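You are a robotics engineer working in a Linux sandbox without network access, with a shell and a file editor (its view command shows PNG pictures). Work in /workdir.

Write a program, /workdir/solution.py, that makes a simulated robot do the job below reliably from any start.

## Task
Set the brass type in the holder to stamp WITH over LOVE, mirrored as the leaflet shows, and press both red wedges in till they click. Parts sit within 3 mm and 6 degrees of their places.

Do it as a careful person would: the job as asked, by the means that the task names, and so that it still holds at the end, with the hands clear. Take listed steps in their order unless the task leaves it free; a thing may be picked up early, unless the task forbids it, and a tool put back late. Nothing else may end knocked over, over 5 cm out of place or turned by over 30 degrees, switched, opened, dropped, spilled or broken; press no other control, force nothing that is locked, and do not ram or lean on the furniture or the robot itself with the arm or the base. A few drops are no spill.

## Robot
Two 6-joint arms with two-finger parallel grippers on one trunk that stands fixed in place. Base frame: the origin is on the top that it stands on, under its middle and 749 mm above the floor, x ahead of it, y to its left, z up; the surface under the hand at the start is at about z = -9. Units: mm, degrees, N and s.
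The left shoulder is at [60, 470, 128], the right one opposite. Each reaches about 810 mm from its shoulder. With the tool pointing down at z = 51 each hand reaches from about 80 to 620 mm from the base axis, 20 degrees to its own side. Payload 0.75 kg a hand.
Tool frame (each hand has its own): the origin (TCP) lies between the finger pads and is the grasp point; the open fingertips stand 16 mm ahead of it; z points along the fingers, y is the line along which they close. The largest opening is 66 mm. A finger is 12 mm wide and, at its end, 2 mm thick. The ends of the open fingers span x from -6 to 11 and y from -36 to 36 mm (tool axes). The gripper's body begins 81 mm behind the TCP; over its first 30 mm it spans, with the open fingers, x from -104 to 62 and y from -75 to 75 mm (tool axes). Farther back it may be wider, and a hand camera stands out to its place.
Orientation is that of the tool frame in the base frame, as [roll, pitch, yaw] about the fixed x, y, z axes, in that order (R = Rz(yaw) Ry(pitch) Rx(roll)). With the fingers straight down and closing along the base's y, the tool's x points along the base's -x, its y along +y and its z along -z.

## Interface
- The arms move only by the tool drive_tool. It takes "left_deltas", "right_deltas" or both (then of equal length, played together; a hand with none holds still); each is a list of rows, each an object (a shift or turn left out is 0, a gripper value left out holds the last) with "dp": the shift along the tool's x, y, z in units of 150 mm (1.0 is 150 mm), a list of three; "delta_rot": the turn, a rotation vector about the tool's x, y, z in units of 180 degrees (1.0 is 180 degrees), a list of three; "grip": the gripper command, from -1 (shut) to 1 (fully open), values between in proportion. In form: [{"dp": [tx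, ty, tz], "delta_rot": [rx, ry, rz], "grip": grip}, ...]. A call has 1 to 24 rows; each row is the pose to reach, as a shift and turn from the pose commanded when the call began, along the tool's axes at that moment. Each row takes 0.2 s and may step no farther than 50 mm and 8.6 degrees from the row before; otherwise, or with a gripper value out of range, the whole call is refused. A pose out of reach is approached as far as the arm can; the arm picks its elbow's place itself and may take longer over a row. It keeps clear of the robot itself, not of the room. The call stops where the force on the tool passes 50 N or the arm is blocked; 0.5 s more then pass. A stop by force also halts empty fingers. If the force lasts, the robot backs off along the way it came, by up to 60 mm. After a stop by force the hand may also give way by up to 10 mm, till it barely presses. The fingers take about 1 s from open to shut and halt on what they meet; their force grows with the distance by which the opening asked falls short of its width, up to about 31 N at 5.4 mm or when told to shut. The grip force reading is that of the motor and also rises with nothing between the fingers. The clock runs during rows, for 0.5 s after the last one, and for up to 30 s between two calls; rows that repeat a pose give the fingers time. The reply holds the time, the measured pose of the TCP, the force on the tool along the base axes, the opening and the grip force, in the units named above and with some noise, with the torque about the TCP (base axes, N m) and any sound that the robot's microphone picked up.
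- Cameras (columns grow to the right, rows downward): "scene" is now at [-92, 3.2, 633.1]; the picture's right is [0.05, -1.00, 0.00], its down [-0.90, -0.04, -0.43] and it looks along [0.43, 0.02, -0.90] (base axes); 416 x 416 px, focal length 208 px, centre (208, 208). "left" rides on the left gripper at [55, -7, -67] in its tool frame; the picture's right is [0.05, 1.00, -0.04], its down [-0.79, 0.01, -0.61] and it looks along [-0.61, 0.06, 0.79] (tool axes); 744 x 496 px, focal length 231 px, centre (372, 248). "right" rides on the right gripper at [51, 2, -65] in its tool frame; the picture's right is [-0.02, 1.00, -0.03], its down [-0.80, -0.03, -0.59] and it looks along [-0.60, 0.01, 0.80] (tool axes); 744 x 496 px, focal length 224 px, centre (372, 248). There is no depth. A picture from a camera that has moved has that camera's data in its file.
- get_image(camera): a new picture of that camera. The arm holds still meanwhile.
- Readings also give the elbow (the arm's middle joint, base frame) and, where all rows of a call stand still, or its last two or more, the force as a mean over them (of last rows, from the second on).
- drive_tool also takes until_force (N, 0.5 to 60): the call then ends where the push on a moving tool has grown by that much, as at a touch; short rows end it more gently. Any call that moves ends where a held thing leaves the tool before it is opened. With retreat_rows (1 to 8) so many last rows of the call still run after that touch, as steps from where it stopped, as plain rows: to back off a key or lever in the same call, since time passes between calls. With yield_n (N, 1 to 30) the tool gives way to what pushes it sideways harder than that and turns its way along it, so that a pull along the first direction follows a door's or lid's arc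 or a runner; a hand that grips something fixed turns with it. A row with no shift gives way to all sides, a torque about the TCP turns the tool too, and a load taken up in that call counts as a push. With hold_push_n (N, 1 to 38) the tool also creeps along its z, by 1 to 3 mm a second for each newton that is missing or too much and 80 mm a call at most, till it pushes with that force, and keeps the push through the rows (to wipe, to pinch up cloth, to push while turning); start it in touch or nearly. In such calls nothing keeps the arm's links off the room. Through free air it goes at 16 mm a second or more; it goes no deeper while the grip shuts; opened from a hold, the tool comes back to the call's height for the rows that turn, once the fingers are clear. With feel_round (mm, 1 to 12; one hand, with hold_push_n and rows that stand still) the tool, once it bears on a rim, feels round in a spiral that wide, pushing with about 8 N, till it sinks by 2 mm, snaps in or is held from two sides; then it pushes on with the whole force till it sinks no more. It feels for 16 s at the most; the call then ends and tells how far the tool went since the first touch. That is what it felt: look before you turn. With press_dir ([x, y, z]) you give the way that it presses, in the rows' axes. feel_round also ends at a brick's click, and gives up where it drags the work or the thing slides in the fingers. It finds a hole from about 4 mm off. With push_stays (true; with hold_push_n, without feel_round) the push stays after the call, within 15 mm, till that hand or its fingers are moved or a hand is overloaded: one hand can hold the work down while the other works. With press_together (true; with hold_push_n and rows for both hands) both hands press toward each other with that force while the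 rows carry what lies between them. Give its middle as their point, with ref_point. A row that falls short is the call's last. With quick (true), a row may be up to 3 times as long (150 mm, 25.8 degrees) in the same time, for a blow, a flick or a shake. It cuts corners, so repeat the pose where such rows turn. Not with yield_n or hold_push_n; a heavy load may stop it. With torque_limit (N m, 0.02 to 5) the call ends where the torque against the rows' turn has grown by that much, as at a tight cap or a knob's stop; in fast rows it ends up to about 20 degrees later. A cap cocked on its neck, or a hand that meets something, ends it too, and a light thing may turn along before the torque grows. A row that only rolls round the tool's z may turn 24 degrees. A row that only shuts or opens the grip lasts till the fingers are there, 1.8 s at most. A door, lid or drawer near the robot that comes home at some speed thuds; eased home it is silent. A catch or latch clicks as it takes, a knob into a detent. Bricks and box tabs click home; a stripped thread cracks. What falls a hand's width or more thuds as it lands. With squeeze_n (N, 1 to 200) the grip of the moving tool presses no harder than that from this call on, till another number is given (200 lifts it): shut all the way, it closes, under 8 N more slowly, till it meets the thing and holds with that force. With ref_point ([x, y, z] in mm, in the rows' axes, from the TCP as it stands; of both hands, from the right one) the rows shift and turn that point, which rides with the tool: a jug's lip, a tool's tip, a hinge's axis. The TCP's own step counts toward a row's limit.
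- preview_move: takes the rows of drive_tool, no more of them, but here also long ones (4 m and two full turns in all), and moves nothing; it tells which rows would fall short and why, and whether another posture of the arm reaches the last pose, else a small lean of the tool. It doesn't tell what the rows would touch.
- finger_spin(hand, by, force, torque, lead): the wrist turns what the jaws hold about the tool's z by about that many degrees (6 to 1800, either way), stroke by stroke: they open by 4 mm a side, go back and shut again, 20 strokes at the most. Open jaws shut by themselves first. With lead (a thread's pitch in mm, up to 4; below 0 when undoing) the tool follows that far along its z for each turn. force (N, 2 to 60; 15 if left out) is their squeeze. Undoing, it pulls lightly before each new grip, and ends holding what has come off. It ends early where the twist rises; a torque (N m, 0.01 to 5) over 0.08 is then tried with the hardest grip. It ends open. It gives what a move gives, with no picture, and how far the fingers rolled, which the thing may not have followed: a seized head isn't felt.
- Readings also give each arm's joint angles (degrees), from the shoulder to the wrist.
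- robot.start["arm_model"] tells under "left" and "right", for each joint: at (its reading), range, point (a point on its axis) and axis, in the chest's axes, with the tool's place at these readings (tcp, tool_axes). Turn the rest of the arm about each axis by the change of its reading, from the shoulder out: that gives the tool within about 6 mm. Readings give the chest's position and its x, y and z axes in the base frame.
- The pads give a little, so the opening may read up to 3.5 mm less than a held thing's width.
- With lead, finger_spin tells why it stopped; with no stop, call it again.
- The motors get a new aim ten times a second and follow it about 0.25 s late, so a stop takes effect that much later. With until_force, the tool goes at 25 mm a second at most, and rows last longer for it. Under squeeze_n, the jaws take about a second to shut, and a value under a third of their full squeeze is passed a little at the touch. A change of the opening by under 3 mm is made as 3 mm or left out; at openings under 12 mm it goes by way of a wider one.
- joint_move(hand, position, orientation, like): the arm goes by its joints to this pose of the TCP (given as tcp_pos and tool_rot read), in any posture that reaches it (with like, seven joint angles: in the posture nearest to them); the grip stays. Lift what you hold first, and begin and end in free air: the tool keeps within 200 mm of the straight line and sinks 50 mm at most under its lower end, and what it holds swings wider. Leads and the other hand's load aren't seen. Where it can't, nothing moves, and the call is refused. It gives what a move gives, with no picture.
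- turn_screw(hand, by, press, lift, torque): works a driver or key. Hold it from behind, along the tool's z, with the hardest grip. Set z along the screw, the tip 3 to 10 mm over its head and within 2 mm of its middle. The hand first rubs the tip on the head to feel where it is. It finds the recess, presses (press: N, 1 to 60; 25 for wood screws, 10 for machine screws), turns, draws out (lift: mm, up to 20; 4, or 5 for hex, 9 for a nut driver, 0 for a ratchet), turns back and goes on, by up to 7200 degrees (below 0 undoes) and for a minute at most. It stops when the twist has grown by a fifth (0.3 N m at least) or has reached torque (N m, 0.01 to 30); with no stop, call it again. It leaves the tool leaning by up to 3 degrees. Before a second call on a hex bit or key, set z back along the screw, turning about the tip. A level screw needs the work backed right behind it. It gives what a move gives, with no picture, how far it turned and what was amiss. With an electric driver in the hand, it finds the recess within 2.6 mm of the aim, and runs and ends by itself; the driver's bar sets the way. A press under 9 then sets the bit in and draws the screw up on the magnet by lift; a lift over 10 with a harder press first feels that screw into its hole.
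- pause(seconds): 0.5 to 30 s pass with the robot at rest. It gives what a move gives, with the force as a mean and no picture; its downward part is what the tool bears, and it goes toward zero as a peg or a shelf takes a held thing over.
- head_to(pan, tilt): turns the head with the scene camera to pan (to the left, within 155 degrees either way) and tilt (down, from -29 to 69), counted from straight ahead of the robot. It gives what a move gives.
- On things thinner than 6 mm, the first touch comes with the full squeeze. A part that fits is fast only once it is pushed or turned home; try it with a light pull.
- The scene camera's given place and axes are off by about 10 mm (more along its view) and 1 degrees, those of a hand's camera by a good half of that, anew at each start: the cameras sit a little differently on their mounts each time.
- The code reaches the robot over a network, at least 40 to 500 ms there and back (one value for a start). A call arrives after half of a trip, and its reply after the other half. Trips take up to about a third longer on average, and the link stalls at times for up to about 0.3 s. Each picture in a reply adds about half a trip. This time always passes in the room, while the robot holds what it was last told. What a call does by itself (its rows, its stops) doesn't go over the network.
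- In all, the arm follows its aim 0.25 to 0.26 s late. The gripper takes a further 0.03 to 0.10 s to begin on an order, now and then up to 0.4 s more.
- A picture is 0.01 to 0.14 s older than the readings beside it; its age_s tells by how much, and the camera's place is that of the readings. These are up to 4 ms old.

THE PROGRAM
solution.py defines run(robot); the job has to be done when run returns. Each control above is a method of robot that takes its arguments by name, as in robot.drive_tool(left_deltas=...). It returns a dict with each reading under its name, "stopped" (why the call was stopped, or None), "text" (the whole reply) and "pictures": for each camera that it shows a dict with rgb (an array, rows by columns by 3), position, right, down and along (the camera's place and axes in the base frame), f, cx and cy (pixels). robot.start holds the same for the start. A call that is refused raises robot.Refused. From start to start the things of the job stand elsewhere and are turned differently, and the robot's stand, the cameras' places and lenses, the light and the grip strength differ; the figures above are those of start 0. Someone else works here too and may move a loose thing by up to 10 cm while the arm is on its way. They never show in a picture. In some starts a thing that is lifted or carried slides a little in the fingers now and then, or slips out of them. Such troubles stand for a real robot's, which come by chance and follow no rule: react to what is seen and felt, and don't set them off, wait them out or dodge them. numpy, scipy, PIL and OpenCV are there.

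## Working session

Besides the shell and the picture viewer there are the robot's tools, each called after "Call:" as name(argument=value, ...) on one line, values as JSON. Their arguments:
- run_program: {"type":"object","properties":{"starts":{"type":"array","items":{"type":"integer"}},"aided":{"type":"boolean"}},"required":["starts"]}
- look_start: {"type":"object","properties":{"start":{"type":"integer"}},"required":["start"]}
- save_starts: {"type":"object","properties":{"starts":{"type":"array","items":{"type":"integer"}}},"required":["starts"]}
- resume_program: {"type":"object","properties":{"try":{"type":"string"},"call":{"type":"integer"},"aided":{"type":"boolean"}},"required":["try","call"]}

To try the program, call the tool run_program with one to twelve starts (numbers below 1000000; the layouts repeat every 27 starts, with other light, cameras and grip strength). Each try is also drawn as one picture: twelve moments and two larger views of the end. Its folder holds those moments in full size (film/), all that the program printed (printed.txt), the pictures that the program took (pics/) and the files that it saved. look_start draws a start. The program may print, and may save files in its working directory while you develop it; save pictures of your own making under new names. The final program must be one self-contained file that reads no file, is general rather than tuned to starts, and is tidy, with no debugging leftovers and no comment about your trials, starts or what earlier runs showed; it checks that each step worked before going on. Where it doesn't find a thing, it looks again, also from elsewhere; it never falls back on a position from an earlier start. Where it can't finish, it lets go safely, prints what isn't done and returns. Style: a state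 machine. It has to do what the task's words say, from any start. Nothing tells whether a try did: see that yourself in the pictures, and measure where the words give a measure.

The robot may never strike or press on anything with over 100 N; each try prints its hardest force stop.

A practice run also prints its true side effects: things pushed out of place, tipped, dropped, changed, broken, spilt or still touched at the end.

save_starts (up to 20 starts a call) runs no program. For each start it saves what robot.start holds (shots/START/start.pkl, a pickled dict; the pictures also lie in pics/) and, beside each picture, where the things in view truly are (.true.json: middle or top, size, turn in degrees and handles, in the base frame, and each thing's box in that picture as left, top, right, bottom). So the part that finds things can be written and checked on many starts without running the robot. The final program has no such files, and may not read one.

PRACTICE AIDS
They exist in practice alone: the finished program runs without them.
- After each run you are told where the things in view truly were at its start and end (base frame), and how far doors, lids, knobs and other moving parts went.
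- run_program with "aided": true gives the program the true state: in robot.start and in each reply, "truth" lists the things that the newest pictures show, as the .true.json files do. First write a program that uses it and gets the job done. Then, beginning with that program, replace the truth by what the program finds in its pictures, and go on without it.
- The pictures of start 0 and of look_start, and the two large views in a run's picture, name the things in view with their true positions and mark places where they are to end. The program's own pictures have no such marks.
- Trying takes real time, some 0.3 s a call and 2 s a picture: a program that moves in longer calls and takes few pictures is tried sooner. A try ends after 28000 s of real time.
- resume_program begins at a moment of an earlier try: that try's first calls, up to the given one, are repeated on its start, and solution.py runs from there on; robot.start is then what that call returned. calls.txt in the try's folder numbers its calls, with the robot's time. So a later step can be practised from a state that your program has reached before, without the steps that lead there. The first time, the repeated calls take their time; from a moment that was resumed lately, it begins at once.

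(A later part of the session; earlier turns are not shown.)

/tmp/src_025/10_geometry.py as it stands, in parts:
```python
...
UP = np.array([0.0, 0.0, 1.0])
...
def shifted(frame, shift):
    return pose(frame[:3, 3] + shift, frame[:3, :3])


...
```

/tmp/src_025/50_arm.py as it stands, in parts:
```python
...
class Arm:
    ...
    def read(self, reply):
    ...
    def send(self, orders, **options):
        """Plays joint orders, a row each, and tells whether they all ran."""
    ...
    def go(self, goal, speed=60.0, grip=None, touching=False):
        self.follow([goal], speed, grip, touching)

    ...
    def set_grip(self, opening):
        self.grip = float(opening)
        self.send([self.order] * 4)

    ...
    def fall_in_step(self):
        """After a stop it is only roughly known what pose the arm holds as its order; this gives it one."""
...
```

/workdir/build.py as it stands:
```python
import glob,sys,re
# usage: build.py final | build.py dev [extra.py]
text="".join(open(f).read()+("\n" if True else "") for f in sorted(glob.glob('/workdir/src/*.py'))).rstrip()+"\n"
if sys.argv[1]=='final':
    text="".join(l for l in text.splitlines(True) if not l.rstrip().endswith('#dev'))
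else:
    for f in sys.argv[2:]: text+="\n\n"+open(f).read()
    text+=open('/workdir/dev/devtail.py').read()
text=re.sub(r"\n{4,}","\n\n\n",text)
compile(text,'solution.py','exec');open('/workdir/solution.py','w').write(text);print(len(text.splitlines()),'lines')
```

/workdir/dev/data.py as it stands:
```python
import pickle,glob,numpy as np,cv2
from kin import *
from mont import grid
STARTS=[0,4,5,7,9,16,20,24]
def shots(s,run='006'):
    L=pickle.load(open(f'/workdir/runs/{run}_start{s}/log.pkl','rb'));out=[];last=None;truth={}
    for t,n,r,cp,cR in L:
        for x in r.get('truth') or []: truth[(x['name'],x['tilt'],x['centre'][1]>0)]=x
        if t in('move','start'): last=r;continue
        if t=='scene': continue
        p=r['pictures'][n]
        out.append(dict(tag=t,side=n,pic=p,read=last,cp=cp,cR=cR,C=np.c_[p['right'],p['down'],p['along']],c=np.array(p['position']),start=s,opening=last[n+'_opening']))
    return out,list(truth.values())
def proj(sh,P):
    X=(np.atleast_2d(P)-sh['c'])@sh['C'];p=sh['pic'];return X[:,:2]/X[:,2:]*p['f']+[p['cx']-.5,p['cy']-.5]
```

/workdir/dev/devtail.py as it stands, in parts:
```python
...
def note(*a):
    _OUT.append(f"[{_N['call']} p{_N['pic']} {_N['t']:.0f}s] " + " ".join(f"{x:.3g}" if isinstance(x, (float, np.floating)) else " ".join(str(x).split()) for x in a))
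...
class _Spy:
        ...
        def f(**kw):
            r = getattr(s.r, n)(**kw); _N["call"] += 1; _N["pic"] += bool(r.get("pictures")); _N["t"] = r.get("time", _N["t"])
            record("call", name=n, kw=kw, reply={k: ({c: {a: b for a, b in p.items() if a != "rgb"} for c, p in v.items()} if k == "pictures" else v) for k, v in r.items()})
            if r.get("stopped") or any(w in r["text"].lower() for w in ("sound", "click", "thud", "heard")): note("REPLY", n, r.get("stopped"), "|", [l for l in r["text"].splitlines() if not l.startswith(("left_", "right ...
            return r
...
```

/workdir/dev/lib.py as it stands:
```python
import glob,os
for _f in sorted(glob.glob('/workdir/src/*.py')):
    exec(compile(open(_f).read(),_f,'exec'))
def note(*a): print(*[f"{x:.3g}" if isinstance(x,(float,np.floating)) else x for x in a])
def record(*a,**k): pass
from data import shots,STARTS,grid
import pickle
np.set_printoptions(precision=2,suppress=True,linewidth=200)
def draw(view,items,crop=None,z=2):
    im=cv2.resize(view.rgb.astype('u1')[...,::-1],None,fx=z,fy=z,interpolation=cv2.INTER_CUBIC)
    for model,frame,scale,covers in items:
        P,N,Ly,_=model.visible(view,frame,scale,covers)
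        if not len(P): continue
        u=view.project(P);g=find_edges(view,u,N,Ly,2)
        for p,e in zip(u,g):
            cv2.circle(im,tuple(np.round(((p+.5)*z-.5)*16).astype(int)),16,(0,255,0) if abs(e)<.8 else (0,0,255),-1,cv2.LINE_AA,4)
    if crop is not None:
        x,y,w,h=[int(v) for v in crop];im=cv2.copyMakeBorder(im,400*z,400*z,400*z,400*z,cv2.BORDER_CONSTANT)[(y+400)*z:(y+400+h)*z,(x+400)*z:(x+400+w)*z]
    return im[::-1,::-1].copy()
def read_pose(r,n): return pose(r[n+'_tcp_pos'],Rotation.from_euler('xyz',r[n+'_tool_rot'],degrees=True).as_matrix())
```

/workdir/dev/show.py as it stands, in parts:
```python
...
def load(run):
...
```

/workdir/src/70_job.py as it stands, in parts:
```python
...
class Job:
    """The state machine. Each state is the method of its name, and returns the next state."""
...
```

```bash
cd /workdir && awk -F'[][ ]' '$2>=70' runs/026_start107/notes.txt | grep -v "calibration\|holder \|] press \|SET [A-Z]\|found [A-Z]\|CHOOSE" | cut -c1-170
```

```text
[77 p17 831s] SETBACK the wedge of line 2 didn't click
[77 p17 831s] STATE RECOVER
[78 p17 833s] STATE CHECK_LINE
[80 p18 838s] STATE INSPECT
[83 p19 846s] STATE EXAMINE
[94 p24 876s] examined 5 0.663 [292.4 71.73 14.41] [1. 0.07 0.02]
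[94 p24 876s] STATE PLAN
[94 p24 876s] plan wedge left costs 2.7 2.35 5.4 grasp z [-0.71 -0.71 0. ] to [268.01 150.96 -1.82] [-1. 0. 0.]
[94 p24 876s] STATE PICK
[98 p25 894s] track 0.572 [ 0.49 1.82 4.3 -0.58 -0.5 0.63] ground 6.25
[100 p26 896s] track 0.64 [-0.18 -0.13 -1.02 -0.22 0.62 -1.41] ground 5.2
[102 p27 899s] track 0.539 [ 0.35 -0.23 -0.09 0.32 0.32 -1.03] ground 5.15
[102 p27 899s] at grasp [-0.97 0.55 -1.52 1.13 0. -0.52] 29.9
[103 p27 901s] closed 19.8 21 28.5
[105 p28 904s] in hand wedge 0.603 [-0.5 0.1 0.7 -0.3 -0.2 -0.4] 0.678 [-1.4 0.3 2.3 -0.2 -0.1 -0.6]
[105 p28 904s] STATE PUT_DOWN
[107 p28 913s] surprise left [-3.72 -0.76 -0.74 0.05 0.24 -0.56]
[108 p29 913s] in hand wedge 0.812 [-0.2 0.1 0.4 0. -0.9 -0.6] 0.812 [-0.2 0.1 0.4 0. -0.9 -0.6]
[111 p29 920s] STATE INSPECT
[112 p29 921s] sync left [0.14 0.63 0.32 0.04 0.21 0.22] None
[114 p30 926s] found wedge 0.822 [257.34 152.84 -2.6 ] -11.3 [-1. -0.02 0.01] 83.7
[114 p30 926s] STATE EXAMINE
[125 p35 955s] examined 5 0.845 [257.67 154.06 -1.19] [-1. -0. 0.01]
[125 p35 955s] STATE PLAN
[125 p35 955s] plan wedge left costs 0.978 1.91 0 grasp z [ 0.64 -0. -0.77] to [291.09 72.46 5.09] [0. 0. 1.]
[125 p35 955s] STATE PICK
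[128 p36 968s] track 0.976 [ 1.69 -0.58 -0.97 0.7 -1.23 -0.01] ground -10.3
[130 p37 970s] track 0.969 [-0.74 0.19 0.19 -0.09 -0.1 0.15] ground -10.2
[132 p38 973s] track 0.876 [-0.05 -0.43 0.77 -0.17 -1.5 -1.16] ground -10
[132 p38 973s] at grasp [ 0.15 -0.28 0.15 -0.82 1.61 -0.56] 33.8
[133 p38 975s] closed 23.2 24.4 28
[135 p39 978s] in hand wedge 0.812 [ 0.2 0.2 -0.4 -0.6 1.3 0.2] 0.812 [ 0.2 0.2 -0.4 -0.6 1.3 0.2]
[135 p39 978s] STATE INSERT
[138 p40 985s] in hand wedge 0.65 [ 0.7 -0. 0.2 -0.2 1.6 0. ] 0.65 [ 0.7 -0. 0.2 -0.2 1.6 0. ]
[138 p40 985s] over slot [ 0.45 -0.73 36.12 -0.05 -1.64 -0.33]
[140 p41 988s] in hand wedge 0.642 [ 0. 0. -0.3 0. 0. -0.1] 0.642 [ 0. 0. -0.3 0. 0. -0.1]
[140 p41 988s] over slot [-0.04 0.05 26.97 0.04 0.04 0.3 ]
[142 p42 990s] in hand wedge 0.493 [ 0.3 -0.2 -0.1 -0.2 0.6 -0.1] 0.692 [ 0.5 -0.2 -0.8 0.2 0.3 -0.2]
[142 p42 990s] over slot [-0.72 -0.55 13.4 -0.01 -0.09 0.42]
[143 p42 993s] down [ 0.6 0.37 5.82 -0.11 -0.04 0.13]
[143 p42 993s] slid [ 0.6 0.37 5.82 -0.11 -0.04 0.13]
[145 p42 997s] STATE CHECK_SLOT
[146 p43 997s] SET wedge 0.381 [-4.51 0.36 0.44] 0.0758 1.88
[148 p44 1001s] SET wedge 0.656 [-2.72 0.12 1.14] 0.49 4.74
[150 p45 1005s] SET wedge 0.716 [-1.38 0.81 0.4 ] 2.52 1.9
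[150 p45 1005s] STATE PRESS
[166 p46 1036s] SETBACK the wedge of line 2 didn't click
[166 p46 1036s] STATE RECOVER
[167 p46 1038s] STATE PRESS
[184 p47 1067s] SETBACK the wedge of line 2 didn't click
[184 p47 1067s] STATE RECOVER
[185 p47 1069s] STATE CHECK_LINE
[187 p48 1074s] STATE INSPECT
[189 p49 1077s] found wedge 0.745 [290.03 72.72 20.03] 9.32 [-0.01 0.01 1. ] 91.3
[189 p49 1077s] STATE EXAMINE
[201 p54 1111s] examined 5 0.652 [292.11 73.38 12.85] [-0.01 0.61 0.79]
[201 p54 1111s] STATE PLAN
[201 p54 1111s] plan wedge left costs 0.115 0.797 0 grasp z [-0.42 0. -0.91] to [292.23 72.34 5.54] [0. 0. 1.]
[201 p54 1111s] STATE PICK
[203 p55 1120s] track 0.591 [-0.22 1.16 2.31 -0.47 -0.53 0.04] ground 2.04
[205 p56 1122s] track 0.496 [-0.34 0.37 0.55 0.26 -0.07 0.15] ground 2.6
[207 p57 1125s] track 0.409 [-0.07 0.6 -0.02 0.14 -0.01 0.24] ground 2.6
[207 p57 1125s] SETBACK the wedge is no longer where it was
[207 p57 1125s] STATE RECOVER
[208 p57 1128s] STATE INSPECT
[210 p58 1131s] STATE EXAMINE
[221 p63 1160s] examined 5 0.632 [292.69 73.03 13.64] [-0.04 0.63 0.78]
[221 p63 1160s] STATE PLAN
[221 p63 1160s] plan wedge left costs 0.76 0.639 0 grasp z [-0.17 0. -0.98] to [292.23 72.34 5.54] [0. 0. 1.]
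[221 p63 1160s] STATE PICK
[225 p64 1176s] track 0.752 [-0.39 -0.6 0.75 -1.35 0.25 -0.25] ground 1.07
[227 p65 1178s] track 0.848 [ 0.68 0.02 -0.23 0.08 0.12 -0.2 ] ground 0.869
[229 p66 1181s] track 0.815 [-0.36 0.15 0.18 0.17 0.6 -0.06] ground 1.15
[229 p66 1181s] at grasp [-0.87 -0.7 -1.25 0.62 0.17 0.19] 33.4
[230 p66 1183s] closed 23.2 24.4 28.1
[232 p67 1186s] in hand wedge 0.868 [-1.5 0.1 -0.5 -0.2 -1.6 -0.1] 0.868 [-1.5 0.1 -0.5 -0.2 -1.6 -0.1]
[232 p67 1186s] STATE INSERT
[235 p68 1195s] in hand wedge 0.762 [-0.4 -0. 0.3 0.4 -0.9 -0.1] 0.762 [-0.4 -0. 0.3 0.4 -0.9 -0.1]
[235 p68 1195s] over slot [-0.69 -0.28 35.43 -0.51 -0.84 -0.16]
[237 p69 1198s] in hand wedge 0.694 [ 0.1 -0.1 0.4 0.3 0.6 0.1] 0.694 [ 0.1 -0.1 0.4 0.3 0.6 0.1]
[237 p69 1198s] over slot [-0.79 0.26 25.47 -0.52 0.71 -0.33]
[239 p70 1200s] in hand wedge 0.724 [-0.2 -0.2 -0.1 0.3 -0.6 0.3] 0.724 [-0.2 -0.2 -0.1 0.3 -0.6 0.3]
[239 p70 1200s] over slot [-1.37 0.5 13.31 -0.34 -0.23 -0.21]
[240 p70 1203s] down [-0.54 -0.45 2.43 -0.06 0.03 -0.24]
[240 p70 1203s] slid [-0.54 -0.45 2.43 -0.06 0.03 -0.24]
[241 p70 1205s] SETBACK minor: shift at release [-0.21 0.98 -1.57]
[243 p70 1209s] STATE CHECK_SLOT
[244 p71 1209s] SET wedge 0.872 [-0.64 -0.63 0.19] 3.26 1.41
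[244 p71 1209s] STATE PRESS
[252 p72 1224s] REPLY drive_tool None | ["left joints allow a turn about the tool's z of: [170.0, -170.0]", 'heard: snap']
[254 p72 1228s] STATE CHECK_ALL
[256 p73 1234s] SET wedge 0.879 [-0.38 -0.18 0.16] -0.751 0.664
[256 p73 1234s] SET wedge 0.954 [-0.74 -0.36 0.27] 0.885 2.17
[256 p73 1234s] STATE RETREAT
[257 p73 1239s] cpu 35.5
```

```bash
cd /workdir && python3 - <<'EOF'
import cv2,glob,os,numpy as np,pickle
run='runs/026_start107'
pics=[f for f in sorted(glob.glob(run+'/pics/*.png'),key=lambda f:int(os.path.basename(f).split('_')[0])) if not os.path.basename(f).startswith('000')]
ims=[]
for n in (41,42,43,44,45,46):
    im=cv2.imread(pics[n-1])[::-1,::-1]
    c=im[130:400,237:507]
    ims.append(cv2.resize(c,None,fx=1.5,fy=1.5,interpolation=cv2.INTER_CUBIC))
cv2.imwrite('/tmp/m.png',np.vstack([np.hstack(ims[:3]),np.hstack(ims[3:])]))
L=pickle.load(open(run+'/log.pkl','rb'))
for m in L:
    if m['kind']=='call' and 137<=m['call']<=146 and m['name']!='get_image':
        r=m['reply'];print(m['call'],m['name'],r['left_tcp_pos'],r['left_tool_rot'],r['left_opening'],r['left_gripper_force'],r['left_force'])
EOF
```

```text
137 drive_tool [294.7, 84.3, 65.0] [176.7, -42.5, -82.7] 23.2 28.1 [1.4, -0.7, 4.4]
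139 drive_tool [295.1, 83.9, 55.7] [176.9, -40.8, -82.3] 23.2 28.0 [-5.6, 7.5, 1.8]
141 drive_tool [295.0, 84.7, 41.1] [176.8, -40.6, -82.4] 23.2 28.2 [1.3, -0.1, 4.2]
143 drive_tool [296.1, 83.5, 33.6] [176.8, -40.4, -82.6] 23.2 28.7 [-3.3, 4.1, 4.2]
144 drive_tool [296.3, 83.4, 33.8] [177.1, -40.5, -83.1] 32.2 0.1 [-5.9, 5.5, 2.0]
145 drive_tool [295.3, 104.6, 60.8] [176.7, -40.6, -82.9] 32.2 0.0 [7.3, -7.8, -6.6]
```

View /tmp/m.png

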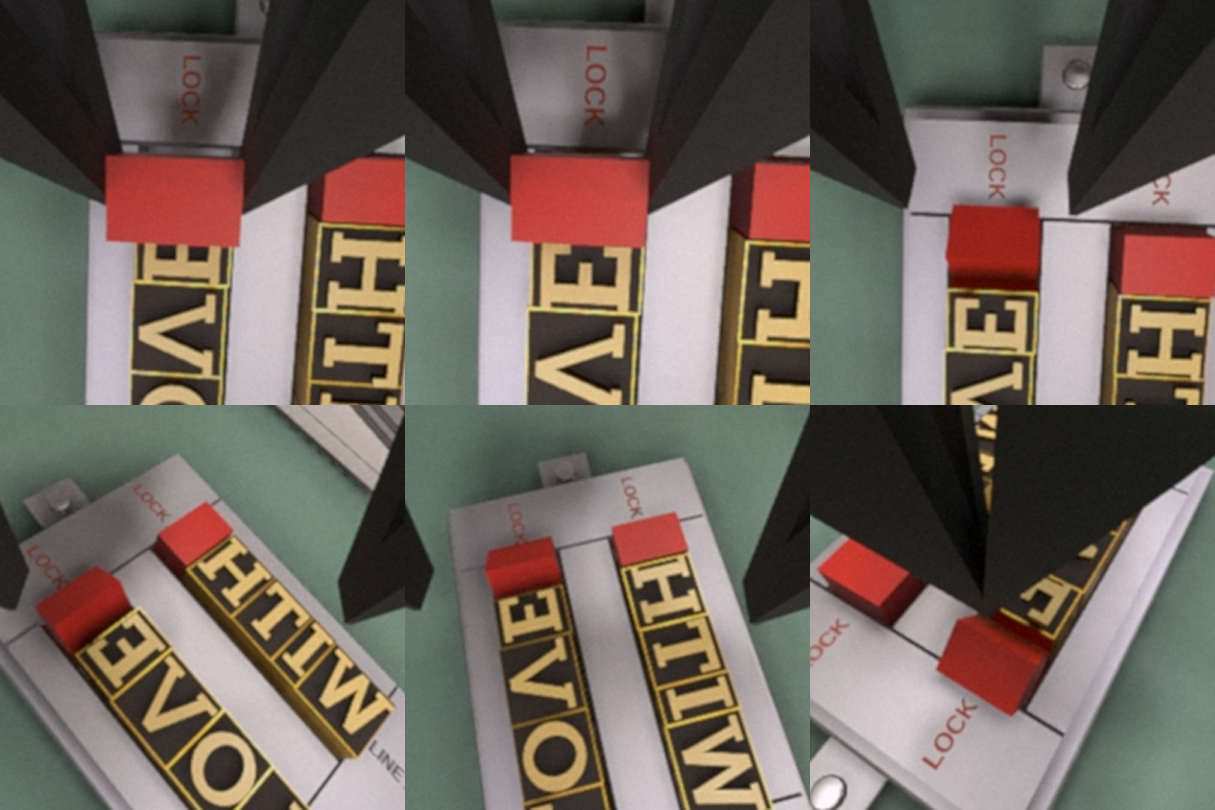

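```bash
cd /workdir && python3 - <<'EOF'
import cv2,glob,os,numpy as np,pickle
run='runs/025_start101'
pics=[f for f in sorted(glob.glob(run+'/pics/*.png'),key=lambda f:int(os.path.basename(f).split('_')[0])) if not os.path.basename(f).startswith('000')]
ims=[];print(len(pics))
for n in range(52,64):
    im=cv2.imread(pics[n-1])[::-1,::-1]
    c=im[110:410,222:522].copy();cv2.putText(c,os.path.basename(pics[n-1]),(2,12),0,.45,(255,255,0))
    ims.append(c)
cv2.imwrite('/tmp/m.png',np.vstack([np.hstack(ims[i:i+4]) for i in (0,4,8)]))
EOF
cd dev; cat > rel2.py <<'EOF'
from lib import *
import re,sys
np.set_printoptions(precision=1)
rows=[]
for run in sorted(glob.glob('/workdir/runs/02[1-9]*')+glob.glob('/workdir/runs/018*')+glob.glob('/workdir/runs/03*')):
    if not os.path.exists(run+'/notes.txt'): continue
    N=open(run+'/notes.txt').read().splitlines();L=pickle.load(open(run+'/log.pkl','rb'))
    C={m['call']:m for m in L if m['kind']=='call'};cur=None
    for l in N:
        c=int(l[1:].split()[0]);w=l.split('] ',1)[1];f=lambda s:np.array(re.findall(r'-?\d+\.?\d*(?:e-?\d+)?',s),float)
        if w.startswith('plan'): name,side=w.split()[1:3];gz=f(w.split('grasp z')[1])[:3]
        if w.startswith('slid') and name=='wedge':
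            cur=[os.path.basename(run),round(abs(gz[0]),1),f(w)[[0,1,2,4]],round(C[c]['reply'][side+'_force'][2]-C[c-2]['reply'][side+'_force'][2],1)]
        if w.startswith('SET wedge') and cur: rows.append(cur+[f(w)[[1,4,5]],f(w)[0]]);cur=None
A=np.array([[r[1],*r[2],r[3],*r[4],r[5]] for r in rows]);print(len(A));print('lean x y z tilt dF | x height tilt score');print(np.percentile(A,[0,5,25,50,75,95,100],axis=0))
rows.sort(key=lambda r:-r[3])
for r in rows[:8]: print(*r)
rows.sort(key=lambda r:-r[2][2])
for r in rows[:8]: print(*r)
EOF
python3 rel2.py
```

```text
73
76
lean x y z tilt dF | x height tilt score
[[ 0.  -1.9 -1.   2.  -0.5 -6.3 -4.5  0.   0.3  0.4]
 [ 0.  -1.2 -0.6  2.5 -0.3 -4.  -1.3  2.5  0.8  0.7]
 [ 0.  -0.5 -0.3  3.2 -0.2 -1.8 -1.2  3.1  2.2  0.9]
 [ 0.3 -0.2 -0.   3.6 -0.  -0.3 -1.   3.7  3.3  0.9]
 [ 0.6  0.2  0.3  4.3  0.1  1.1 -0.2  4.4  4.3  0.9]
 [ 0.7  1.   0.8  5.6  0.3  3.6  0.3  5.1  5.1  1. ]
 [ 0.7  1.3  1.6  7.3  0.3 16.5  1.   6.6  6.5  1. ]]
023_start25 0.7 [-1.9 -0.2  7.2 -0.5] 16.5 [-0.6  3.   1.8] 0.874
021_start13 0.3 [-0.2  0.3  4.9  0.1] 5.1 [-0.8  1.9  2.4] 0.702
022_start18 0.3 [-0.2 -0.1  4.4 -0.2] 4.5 [-0.   4.2  2.4] 0.967
025_start107 0.7 [-1.7 -0.3  4.3  0. ] 3.8 [0.7 0.  2.2] 0.581
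022_start16 0.7 [ 0.8  0.6  3.5 -0.2] 3.6 [-1.2  5.   4.9] 0.941
021_start13 0.7 [ 0.2  0.1  4.8 -0.3] 3.4 [-0.7  4.   2. ] 0.919
022_start20 0.6 [-0.9  0.3  5.5 -0. ] 3.0 [-1.1  3.   2.8] 0.799
021_start10 0.6 [0.  0.6 4.2 0.2] 2.9 [-1.3  4.1  5.6] 0.949
024_start38 0.3 [-1.1  1.6  7.3  0.2] -0.1 [-0.5  4.8  0.8] 0.978
023_start25 0.7 [-1.9 -0.2  7.2 -0.5] 16.5 [-0.6  3.   1.8] 0.874
025_start111 0.3 [-0.6  1.   7.   0. ] -6.3 [-0.4  5.1  3.8] 0.891
026_start107 0.6 [ 0.6  0.4  5.8 -0. ] 0.0 [-4.5  0.1  1.9] 0.381
022_start20 0.6 [-0.9  0.3  5.5 -0. ] 3.0 [-1.1  3.   2.8] 0.799
025_start105 0.0 [ 0.9  0.7  5.2 -0.1] 1.3 [-1.   3.7  3.7] 0.928
022_start19 0.0 [ 0.2  0.2  4.9 -0.1] 1.3 [-1.2  3.8  4.1] 0.861
023_start26 0.2 [-0.8 -0.5  4.9  0.2] 1.0 [-0.3  3.4  1.1] 0.982
```

View /tmp/m.png

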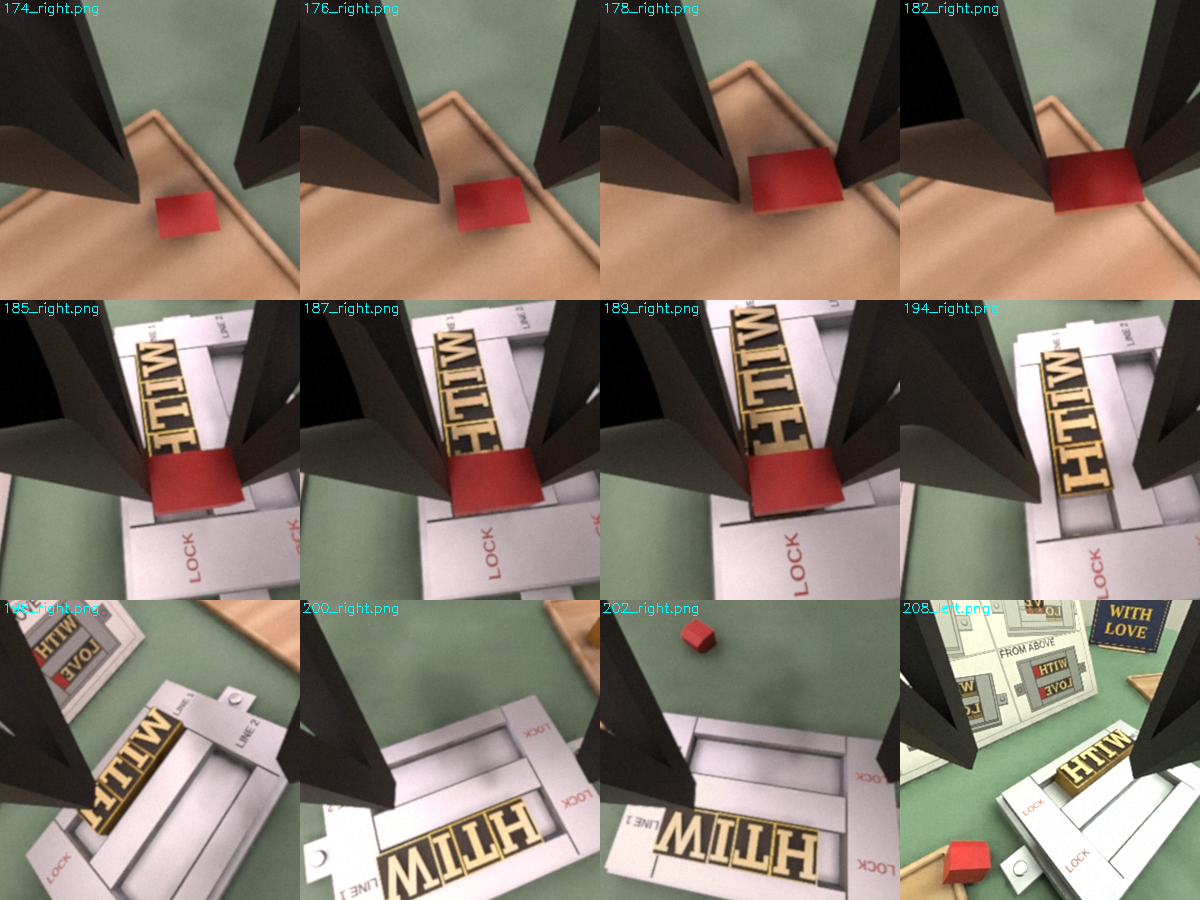

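```bash
cd /workdir && awk '/get_image/{n++} {print $0, n}' runs/025_start101/calls.txt | sed -n 152,172p; cat dev/x_press.py | head -40
```

```text
152 329.1 s get_image 56
153 331.6 s drive_tool 56
154 331.9 s get_image 57
155 334.6 s drive_tool 57
156 334.9 s get_image 58
157 337.3 s drive_tool 58
158 339.5 s drive_tool 58
159 341.9 s drive_tool 58
160 342.2 s get_image 59
161 345.9 s drive_tool 59
162 346.2 s get_image 60
163 351.0 s drive_tool 60
164 355.6 s drive_tool 60
165 355.9 s get_image 61
166 358.9 s drive_tool 61
167 359.2 s get_image 62
168 361.4 s drive_tool 62
169 366.2 s drive_tool 62
170 370.8 s drive_tool 62
171 375.6 s drive_tool 62
172 375.9 s get_image 63
def run(robot):
    job = Job(robot)
    job.clear_view(); job.overview(); assert job.room.overview.holder[0] < 400; job.calibrate()
    cal = job.calibration; assert len(cal.sightings) > 5; arm = job.arms[0]
    for slot, mode in ((job.slots[4], "hold"), (job.slots[9], "own")):
        job.slot = slot
        def hand(holder, up): return pointing_down(apply(job.goal(holder), UP * (WEDGE_HEIGHT * cal.scale + up)), yaw_of(cal.holder) + np.pi / 2)
        job.travel(arm, hand(cal.holder, 25), grip=0)
        holder = cal.sight_holder(arm, arm.look()); assert holder is not None
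        arm.go(hand(holder, 5)); arm.look()
        def rep(tag): note(tag, (inverse(hand(holder, 0)) @ arm.hand)[:3, 3], arm.reply["left_force"], arm.reply["left_opening"], arm.reply["text"].split("head pan")[1][20:])
        rep("above")
        if mode == "hold":
            for f in (3, 8, 14, 20, 26, 32):
                arm.send([arm.order] * 10, hold_push_n=f); rep(f"push {f}")
            arm.look()
            arm.order = arm.joints; arm.go(shifted(arm.hand, 30 * UP), touching=True); rep("lifted"); arm.in_step = False
        else:
            arm.go(hand(holder, 0), touching=True); rep("touch")
            base = arm.order.copy(); J = jacobian(arm.side, arm.joints)
            for f in (4, 8, 12, 16, 20, 24, 28, 32, 36):
                o = base + np.array([.15, .15, .13, .3, .3, .3]) * DEG * (J[2] * -f / 1000)
                arm.send([(arm.order + o) / 2, o, o, o]); rep(f"own {f}")
            arm.look()
            arm.send([(arm.order + base) / 2, base]); rep("eased")
            arm.go(shifted(arm.hand, 30 * UP)); rep("lifted")
        arm.set_grip(66); arm.look()
```

```bash
cd /workdir && cat > dev/x_rel.py <<'EOF'
def _w(robot,side,tag,r=None):
    g=robot.get_image(camera=side)
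    print(tag,[(t['centre'],t['tilt'],t['foot_top_z']) for t in g['truth'] if 'wedge' in t['name']],*([] if r is None else [r[side+k] for k in ('_tcp_pos','_opening','_gripper_force','_force')]))
def run(robot):
    _w(robot,'right','start',robot.start)
EOF
python3 build.py dev dev/x_rel.py
```

```text
2133 lines
```

Call:
resume_program(try="025_start101", call=158, aided=true)

```text
start 101: the program ran to its end; ended at 340 s after 1 calls; force stops 0; side effects: the hand isn't clear of ft h; picture: runs/027_start101/film.png
truly, at the start (base frame, mm): letter w type middle [323.0, 260.0, 8.0], turned 55.0 degrees; letter i type middle [336.0, -319.0, 8.0], turned -43.0 degrees; letter t type middle [289.0, -212.0, 8.0], turned -49.0 degrees; letter h type middle [219.0, -322.0, 8.0], turned -66.0 degrees; letter l type middle [263.0, -258.0, 8.0], turned -33.0 degrees; letter o type middle [358.0, 339.0, 8.0], turned 153.0 degrees; letter v type middle [263.0, 317.0, 8.0], turned 136.0 degrees; letter e type middle [249.0, 174.0, 8.0], turned -2.0 degrees; locking wedge middle [188.0, -91.0, -1.0], turned -34.0 degrees; locking wedge middle [314.0, -396.0, 7.0], turned 125.0 degrees; letter n type middle [337.0, 178.0, 7.0], turned -98.0 degrees; wooden type tray middle [300.0, 257.0, -5.0], turned -98.0 degrees; letter a type middle [254.0, 263.0, 8.0], turned -98.0 degrees; letter f type middle [389.0, -249.0, 8.0], turned -116.0 degrees; type setting leaflet middle [564.0, 59.0, 124.0], turned -92.0 degrees; wooden type tray middle [315.0, -294.0, -5.0], turned -116.0 degrees
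truly, at the end (base frame, mm): letter w type middle [361.0, -50.0, 15.0], turned -91.0 degrees; letter i type middle [361.0, -28.0, 15.0], turned 89.0 degrees; letter t type middle [361.0, -11.0, 15.0], turned -91.0 degrees; letter h type middle [362.0, 12.0, 15.0], turned -91.0 degrees; letter l type middle [263.0, -258.0, 8.0], turned -33.0 degrees; letter o type middle [358.0, 339.0, 8.0], turned 153.0 degrees; letter v type middle [263.0, 317.0, 8.0], turned 136.0 degrees; letter e type middle [249.0, 174.0, 8.0], turned -2.0 degrees; locking wedge middle [188.0, -91.0, -1.0], turned -34.0 degrees; locking wedge middle [365.0, 116.0, 5.0], turned -98.0 degrees; letter n type middle [337.0, 178.0, 7.0], turned -98.0 degrees; type setting leaflet middle [564.0, 59.0, 124.0], turned -92.0 degrees; wooden type tray middle [300.0, 257.0, -5.0], turned -98.0 degrees; glue remover bottle middle [437.0, 476.0, 103.0], turned -15.0 degrees; letter a type middle [254.0, 263.0, 8.0], turned -98.0 degrees; letter f type middle [390.0, -249.0, 8.0], turned -116.0 degrees
start [([188.0, -91.0, -1.0], 90, [-9.0, 7.0]), ([365.0, 116.0, 5.0], 81, [-11.0, 20.0])] [361.5, 28.9, 33.6] 34.2 0.1 [6.0, 9.2, 0.7]
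[1 p1 0s] cpu 0.0266
```

```bash
cd /workdir && cat >> dev/x_rel.py <<'EOF'
    side='right'
    for n in (8,3,1):
        r=robot.drive_tool(**{side+'_deltas':[{'grip':-1}]*3},squeeze_n=n);_w(robot,side,n,r)
    r=robot.drive_tool(**{side+'_deltas':[{'grip':0.03}]*4});_w(robot,side,'open',r)
EOF
python3 build.py dev dev/x_rel.py
```

```text
2137 lines
```

Call:
resume_program(try="025_start101", call=157, aided=true)

```text
start 101: the program ran to its end; ended at 346 s after 9 calls; force stops 0; side effects: the hand isn't clear of ft h; picture: runs/028_start101/film.png
truly, at the start (base frame, mm): letter w type middle [323.0, 260.0, 8.0], turned 55.0 degrees; letter i type middle [336.0, -319.0, 8.0], turned -43.0 degrees; letter t type middle [289.0, -212.0, 8.0], turned -49.0 degrees; letter h type middle [219.0, -322.0, 8.0], turned -66.0 degrees; letter l type middle [263.0, -258.0, 8.0], turned -33.0 degrees; letter o type middle [358.0, 339.0, 8.0], turned 153.0 degrees; letter v type middle [263.0, 317.0, 8.0], turned 136.0 degrees; letter e type middle [249.0, 174.0, 8.0], turned -2.0 degrees; locking wedge middle [188.0, -91.0, -1.0], turned -34.0 degrees; locking wedge middle [314.0, -396.0, 7.0], turned 125.0 degrees; letter n type middle [337.0, 178.0, 7.0], turned -98.0 degrees; wooden type tray middle [300.0, 257.0, -5.0], turned -98.0 degrees; letter a type middle [254.0, 263.0, 8.0], turned -98.0 degrees; letter f type middle [389.0, -249.0, 8.0], turned -116.0 degrees; type setting leaflet middle [564.0, 59.0, 124.0], turned -92.0 degrees; wooden type tray middle [315.0, -294.0, -5.0], turned -116.0 degrees
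truly, at the end (base frame, mm): letter w type middle [361.0, -50.0, 15.0], turned -91.0 degrees; letter i type middle [361.0, -28.0, 15.0], turned 89.0 degrees; letter t type middle [361.0, -11.0, 15.0], turned -91.0 degrees; letter h type middle [362.0, 11.0, 15.0], turned -91.0 degrees; letter l type middle [263.0, -258.0, 8.0], turned -33.0 degrees; letter o type middle [358.0, 339.0, 8.0], turned 153.0 degrees; letter v type middle [263.0, 317.0, 8.0], turned 136.0 degrees; letter e type middle [249.0, 174.0, 8.0], turned -2.0 degrees; locking wedge middle [188.0, -91.0, -1.0], turned -34.0 degrees; locking wedge middle [362.0, 33.0, 16.0], turned 88.0 degrees; letter n type middle [337.0, 178.0, 7.0], turned -98.0 degrees; type setting leaflet middle [564.0, 59.0, 124.0], turned -92.0 degrees; wooden type tray middle [300.0, 257.0, -5.0], turned -98.0 degrees; glue remover bottle middle [437.0, 476.0, 103.0], turned -15.0 degrees; letter a type middle [254.0, 263.0, 8.0], turned -98.0 degrees; letter f type middle [390.0, -249.0, 8.0], turned -116.0 degrees
start [([188.0, -91.0, -1.0], 90, [-9.0, 7.0]), ([363.0, 33.0, 19.0], 1, [8.0, 31.0])] [361.5, 29.0, 35.7] 25.1 29.9 [-4.1, -6.4, 4.6]
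8 [([188.0, -91.0, -1.0], 90, [-9.0, 7.0]), ([363.0, 34.0, 19.0], 1, [7.0, 31.0])] [361.5, 29.1, 35.4] 25.5 10.7 [-3.3, -4.1, 4.4]
3 [([188.0, -91.0, -1.0], 90, [-9.0, 7.0]), ([363.0, 34.0, 19.0], 1, [7.0, 31.0])] [361.7, 29.1, 35.5] 25.8 4.0 [-4.3, -6.7, 2.8]
1 [([188.0, -91.0, -1.0], 90, [-9.0, 7.0]), ([363.0, 34.0, 19.0], 1, [7.0, 31.0])] [361.7, 29.0, 35.5] 25.8 3.1 [-3.7, -5.2, 2.6]
open [([188.0, -91.0, -1.0], 90, [-9.0, 7.0]), ([362.0, 33.0, 16.0], 0, [4.0, 27.0])] [361.8, 28.8, 33.6] 33.8 0.1 [6.2, 10.2, 0.7]
[9 p5 345s] cpu 0.0757
```

```bash
cd /workdir && cat > dev/x_rel.py <<'EOF'
EASE=False
def _w(robot,side):
    g=robot.get_image(camera=side)
    ws=[t for t in g['truth'] if 'wedge' in t['name'] and t['centre'][0]>250]
    return (ws[0]['centre'],ws[0]['tilt']) if ws else ([0,0,0],99)
def run(robot):
    side='right';rng=np.random.default_rng(1)
    robot.drive_tool(**{side+'_deltas':[{'grip':-1}]*3},squeeze_n=3)
    r=robot.drive_tool(**{side+'_deltas':[{'grip':0.03}]*4},squeeze_n=200)
    job=Job(robot);arm=job.arms[1];arm.read(r);arm.grip=34;arm.fall_in_step();base=arm.hand
    print(_w(robot,side),base[:3,3])
    for trial in range(80):
        arm.set_grip(0);h0=arm.hand;o=arm.opening
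        d=np.r_[rng.uniform(-1.2,1.2,2),rng.uniform(0.5,4.5)]
        arm.go(shifted(h0,9*UP),40,touching=True);arm.go(shifted(h0,d),40,touching=True);h1=arm.hand
        if EASE: arm.send([arm.order]*3,squeeze_n=3)
        arm.set_grip(34);h2=arm.hand
        if EASE: arm.send([arm.order],squeeze_n=200)
        w=_w(robot,side)
        note(trial,o,d,(h1-h0)[:3,3],(h2-h1)[:3,3],w)
        if w[1]>12: print('EJECTED',trial);break
        arm.go(base,20,touching=True)
EOF
python3 build.py dev dev/x_rel.py
```

```text
2150 lines
```

Call:
resume_program(try="025_start101", call=157, aided=true)

```text
start 101: the program ran to its end; ended at 943 s after 345 calls; force stops 0; side effects: the hand isn't clear of ft h; picture: runs/029_start101/film.png
truly, at the start (base frame, mm): letter w type middle [323.0, 260.0, 8.0], turned 55.0 degrees; letter i type middle [336.0, -319.0, 8.0], turned -43.0 degrees; letter t type middle [289.0, -212.0, 8.0], turned -49.0 degrees; letter h type middle [219.0, -322.0, 8.0], turned -66.0 degrees; letter l type middle [263.0, -258.0, 8.0], turned -33.0 degrees; letter o type middle [358.0, 339.0, 8.0], turned 153.0 degrees; letter v type middle [263.0, 317.0, 8.0], turned 136.0 degrees; letter e type middle [249.0, 174.0, 8.0], turned -2.0 degrees; locking wedge middle [188.0, -91.0, -1.0], turned -34.0 degrees; locking wedge middle [314.0, -396.0, 7.0], turned 125.0 degrees; letter n type middle [337.0, 178.0, 7.0], turned -98.0 degrees; wooden type tray middle [300.0, 257.0, -5.0], turned -98.0 degrees; letter a type middle [254.0, 263.0, 8.0], turned -98.0 degrees; letter f type middle [389.0, -249.0, 8.0], turned -116.0 degrees; type setting leaflet middle [564.0, 59.0, 124.0], turned -92.0 degrees; wooden type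 tray middle [315.0, -294.0, -5.0], turned -116.0 degrees
truly, at the end (base frame, mm): letter w type middle [361.0, -50.0, 15.0], turned -91.0 degrees; letter i type middle [361.0, -28.0, 15.0], turned 89.0 degrees; letter t type middle [361.0, -11.0, 15.0], turned -91.0 degrees; letter h type middle [362.0, 11.0, 15.0], turned -91.0 degrees; letter l type middle [263.0, -258.0, 8.0], turned -33.0 degrees; letter o type middle [358.0, 339.0, 8.0], turned 153.0 degrees; letter v type middle [263.0, 317.0, 8.0], turned 136.0 degrees; letter e type middle [249.0, 174.0, 8.0], turned -2.0 degrees; locking wedge middle [188.0, -91.0, -1.0], turned -34.0 degrees; locking wedge middle [363.0, 34.0, 15.0], turned 89.0 degrees; letter n type middle [337.0, 178.0, 7.0], turned -98.0 degrees; type setting leaflet middle [564.0, 59.0, 124.0], turned -92.0 degrees; wooden type tray middle [300.0, 257.0, -5.0], turned -98.0 degrees; letter a type middle [254.0, 263.0, 8.0], turned -98.0 degrees; glue remover bottle middle [437.0, 476.0, 103.0], turned -15.0 degrees; letter f type middle [390.0, -249.0, 8.0], turned -116.0 degrees
([362.0, 33.0, 16.0], 0) [361.54  36.1   18.92]
EJECTED 56
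[345 p58 942s] cpu 2.18
```

```bash
cd /workdir && cut -d' ' -f4- runs/029_start101/notes.txt | tail -32
```

```text
26 25.5 [0.78 0.93 3.14] [0.27 0.78 3.29] [-0.31 -0.6 -2. ] ([362.0, 33.0, 16.0], 0)
27 25.5 [-0.61 0.64 1.35] [-0.43 0.08 1.49] [ 0. -0.2 -1. ] ([362.0, 33.0, 16.0], 0)
28 25.1 [ 0.8 -1.05 3.8 ] [-0.44 -1.3 2.2 ] [-0.71 0.43 0.11] ([363.0, 33.0, 16.0], 0)
29 25.1 [-0.81 -0.3 1.77] [-0.29 -1. 3.6 ] [-0.09 -0.05 -1.43] ([362.0, 33.0, 16.0], 0)
30 25.1 [ 0.46 -0.77 2.09] [-0.38 -0.93 1.94] [-0.75 0.4 0. ] ([362.0, 33.0, 16.0], 0)
31 25.1 [-1.19 -0.57 2.18] [-1.26 -0.55 2.43] [-0.75 0.33 -0.09] ([362.0, 33.0, 16.0], 0)
32 25.1 [-0.95 0.32 2.02] [-0.94 1.05 3.03] [ 0.1 -0.03 -0.01] ([363.0, 33.0, 16.0], 0)
33 25.5 [0.54 0.37 2.22] [-0.13 0. 1.7 ] [0.64 0.75 0.53] ([362.0, 33.0, 16.0], 0)
34 25.1 [0.88 0.32 3.74] [1.94 2.44 8.58] [ 0.24 -0.08 -0.89] ([362.0, 33.0, 16.0], 0)
35 25.1 [-0.38 0.1 1.29] [-0.53 -0.6 1.9 ] [ 0.1 -0.65 -2.03] ([362.0, 33.0, 16.0], 0)
36 25.1 [ 1.19 -0.62 1.53] [ 0.09 -0.52 2.79] [-0.2 0.1 0.1] ([362.0, 33.0, 16.0], 0)
37 25.1 [-1.02 -0.58 3.55] [0.43 0.05 4.43] [-2.06 -0.45 -1.23] ([362.0, 33.0, 16.0], 0)
38 25.1 [ 0.47 -0.89 2. ] [-0.23 -1.35 2.43] [-1.04 0.6 -0.1 ] ([363.0, 33.0, 16.0], 0)
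39 25.1 [-0.19 0.4 2.32] [-0.86 -0.85 3.43] [-0.51 0.63 0.11] ([362.0, 33.0, 16.0], 0)
40 25.1 [0.21 0.82 3.41] [-0.14 -0.78 1.71] [-1.04 0.53 0.11] ([362.0, 33.0, 16.0], 0)
41 25.1 [-0.32 -0.12 1.97] [-0.57 -0.68 2.01] [-1.04 0.53 0.11] ([362.0, 33.0, 16.0], 0)
42 25.1 [-0.94 -0.71 1.64] [ 0.03 -0.63 2.39] [-0.94 0.63 0.11] ([362.0, 33.0, 16.0], 0)
43 25.1 [-0.45 -0.45 2.81] [-0.04 -1.28 2.41] [-1.05 0.5 0. ] ([362.0, 33.0, 16.0], 0)
44 25.1 [1.13 0.66 3.66] [1.99 1.42 8.07] [0.2 0.43 0.11] ([363.0, 33.0, 16.0], 0)
45 25.1 [0.62 0.23 4.17] [0.89 1.3 7.45] [ 0. 0. -0.2] ([362.0, 33.0, 16.0], 0)
46 25.1 [0.46 0. 0.81] [ 0.07 -0.37 1.86] [-0.93 0.63 -0.19] ([362.0, 33.0, 16.0], 0)
47 25.1 [-0.03 -0.69 1.03] [-0.74 -0.18 2.07] [-0.18 -0. 0. ] ([363.0, 33.0, 16.0], 0)
48 25.5 [0.01 0.68 1.68] [-0.26 -0.18 2.21] [-0.09 -0. 0.1 ] ([362.0, 32.0, 16.0], 0)
49 25.1 [0.65 0.06 1.1 ] [ 0.32 -1.13 2.24] [-1.04 0.93 0.21] ([363.0, 33.0, 16.0], 0)
50 25.1 [ 1.12 -0.24 1.68] [-1.09 -1.18 3.01] [-0.75 0.33 0.11] ([362.0, 33.0, 16.0], 0)
51 25.1 [ 0.83 -0.9 3.43] [-0.34 -1.05 2.53] [-0.55 0.23 -0.09] ([363.0, 33.0, 16.0], 0)
52 25.1 [-0.75 -0.26 1.43] [-0.33 -0.88 2.51] [-0.53 0.33 0.01] ([362.0, 33.0, 16.0], 0)
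53 25.1 [ 0.82 -0.26 4.4 ] [ 1.5 -0.55 8.33] [-0.43 0.2 -0. ] ([363.0, 33.0, 16.0], 0)
54 25.1 [0.3 0.46 2.59] [2.45 3. 8.41] [-0.42 -0.15 -1.83] ([362.0, 33.0, 16.0], 0)
55 25.5 [-0.46 -0.25 4.26] [-0.14 -0.15 6.23] [-0.41 -0.1 -0.3 ] ([362.0, 33.0, 16.0], 0)
56 25.1 [-0.72 1.17 3.53] [0.02 1.52 5.41] [-0.32 0.7 0.3 ] ([363.0, 34.0, 15.0], 31)
cpu 2.18
```

```bash
cd /workdir && sed -i 's/rng.uniform(0.5,4.5)/rng.uniform(-2.5,0.5)/; s/range(80)/range(150)/' dev/x_rel.py && python3 build.py dev dev/x_rel.py
```

```text
2150 lines
```

Call:
resume_program(try="025_start101", call=157, aided=true)

```text
start 101: the program ran to its end; ended at 1965 s after 904 calls; force stops 0; side effects: the hand isn't clear of ft h; picture: runs/030_start101/film.png
truly, at the start (base frame, mm): letter w type middle [323.0, 260.0, 8.0], turned 55.0 degrees; letter i type middle [336.0, -319.0, 8.0], turned -43.0 degrees; letter t type middle [289.0, -212.0, 8.0], turned -49.0 degrees; letter h type middle [219.0, -322.0, 8.0], turned -66.0 degrees; letter l type middle [263.0, -258.0, 8.0], turned -33.0 degrees; letter o type middle [358.0, 339.0, 8.0], turned 153.0 degrees; letter v type middle [263.0, 317.0, 8.0], turned 136.0 degrees; letter e type middle [249.0, 174.0, 8.0], turned -2.0 degrees; locking wedge middle [188.0, -91.0, -1.0], turned -34.0 degrees; locking wedge middle [314.0, -396.0, 7.0], turned 125.0 degrees; letter n type middle [337.0, 178.0, 7.0], turned -98.0 degrees; wooden type tray middle [300.0, 257.0, -5.0], turned -98.0 degrees; letter a type middle [254.0, 263.0, 8.0], turned -98.0 degrees; letter f type middle [389.0, -249.0, 8.0], turned -116.0 degrees; type setting leaflet middle [564.0, 59.0, 124.0], turned -92.0 degrees; wooden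 type tray middle [315.0, -294.0, -5.0], turned -116.0 degrees
truly, at the end (base frame, mm): letter w type middle [361.0, -50.0, 15.0], turned -91.0 degrees; letter i type middle [361.0, -28.0, 15.0], turned 89.0 degrees; letter t type middle [361.0, -11.0, 15.0], turned -91.0 degrees; letter h type middle [362.0, 12.0, 15.0], turned -93.0 degrees; letter l type middle [263.0, -258.0, 8.0], turned -33.0 degrees; letter o type middle [358.0, 339.0, 8.0], turned 153.0 degrees; letter v type middle [263.0, 317.0, 8.0], turned 136.0 degrees; letter e type middle [249.0, 174.0, 8.0], turned -2.0 degrees; locking wedge middle [188.0, -91.0, -1.0], turned -34.0 degrees; locking wedge middle [363.0, 33.0, 16.0], turned 88.0 degrees; letter n type middle [337.0, 178.0, 7.0], turned -98.0 degrees; type setting leaflet middle [564.0, 59.0, 124.0], turned -92.0 degrees; wooden type tray middle [300.0, 257.0, -5.0], turned -98.0 degrees; letter a type middle [254.0, 263.0, 8.0], turned -98.0 degrees; glue remover bottle middle [437.0, 476.0, 103.0], turned -15.0 degrees; letter f type middle [390.0, -249.0, 8.0], turned -116.0 degrees
([362.0, 33.0, 16.0], 0) [361.54  36.1   18.92]
[904 p151 1965s] cpu 5.72
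```

```bash
cd /workdir && cut -d' ' -f4- runs/030_start101/notes.txt | tail -22 | cut -c1-150
```

```text
129 25.1 [ 0.27 -0.6 -2.2 ] [-0.37 -0.1 -0.15] [-0.6 0.6 0.1] ([362.0, 33.0, 16.0], 0)
130 25.1 [-0.06 0.33 -1.35] [-0.13 0.48 0.19] [-0.51 0.4 0.1 ] ([363.0, 33.0, 16.0], 0)
131 25.1 [ 1.17 -0.23 -1.6 ] [ 0.77 0.2 -0.2 ] [ 1.5 -0.43 0.29] ([363.0, 33.0, 16.0], 0)
132 25.1 [ 0.75 -0.08 -1.68] [ 0.39 -0.47 -0.03] [-0.54 0.63 0.11] ([363.0, 33.0, 16.0], 0)
133 25.1 [-0.51 1.07 0.39] [1.02 1.95 3.58] [0. 0.73 0.31] ([362.0, 33.0, 16.0], 0)
134 25.1 [ 0.35 -0.53 -0.37] [-0.04 0.2 0.2 ] [ 0.01 -0. 0. ] ([362.0, 33.0, 16.0], 0)
135 25.5 [-0.68 -0.43 -0.87] [-0.33 -0.07 -0.09] [-0.46 0.72 0.01] ([362.0, 33.0, 16.0], 0)
136 25.1 [-0.24 -0.36 0.42] [-0.64 0.08 0.29] [-0.21 0.1 0. ] ([363.0, 33.0, 16.0], 0)
137 25.1 [-0.79 0.27 -2.38] [ 0.06 0.18 -0.21] [ 1.08 -0.53 -0.01] ([362.0, 33.0, 16.0], 0)
138 25.1 [-0.98 -0.7 0.48] [ 0.36 -0.95 2.13] [-0.77 -0.73 -1.51] ([362.0, 33.0, 16.0], 0)
139 25.1 [ 0.54 0.88 -2.35] [-0.55 -0.1 -0.1 ] [ 0.01 -0.1 0. ] ([362.0, 33.0, 16.0], 0)
140 25.1 [ 0.44 -0.14 -1.25] [ 0.29 0.08 -0.06] [-0.84 0.43 0.31] ([363.0, 33.0, 16.0], 0)
141 25.1 [ 0.5 -0.46 -0.96] [ 0.18 0.1 -0.15] [-0.3 0.2 0.1] ([363.0, 33.0, 16.0], 0)
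142 25.1 [-0.57 -0.26 -0.9 ] [ 0.03 -0.05 -0.37] [-0.09 -0. -0. ] ([362.0, 33.0, 16.0], 0)
143 25.1 [-0.82 -0.54 -1.24] [-0.5 -0.05 0.13] [-0.43 0. -0.4 ] ([362.0, 33.0, 16.0], 0)
144 25.1 [-0.07 0.72 -0.57] [0.04 0.25 0.07] [-0.04 0.02 -1.89] ([363.0, 33.0, 16.0], 0)
145 25.1 [ 0.15 0.89 -1.91] [-0.38 0.35 -0.33] [-0.64 0.33 0.21] ([363.0, 33.0, 16.0], 0)
146 25.1 [-0.95 -0.26 -2.09] [-0.31 -0.02 -0.16] [ 1.27 -0.23 0.39] ([363.0, 33.0, 16.0], 0)
147 25.1 [ 0.13 0.18 -2.11] [ 0.14 -0. -0.2 ] [-0.2 0.1 -0. ] ([363.0, 33.0, 16.0], 0)
148 25.1 [ 0.52 0.14 -1.23] [ 0. 0.15 -0.33] [-0.74 0.53 0.11] ([362.0, 33.0, 16.0], 0)
149 25.1 [ 1. 0.85 -1.84] [-0.06 0.48 -0.11] [-2.42 0.32 -0.14] ([363.0, 33.0, 16.0], 0)
cpu 5.72
```

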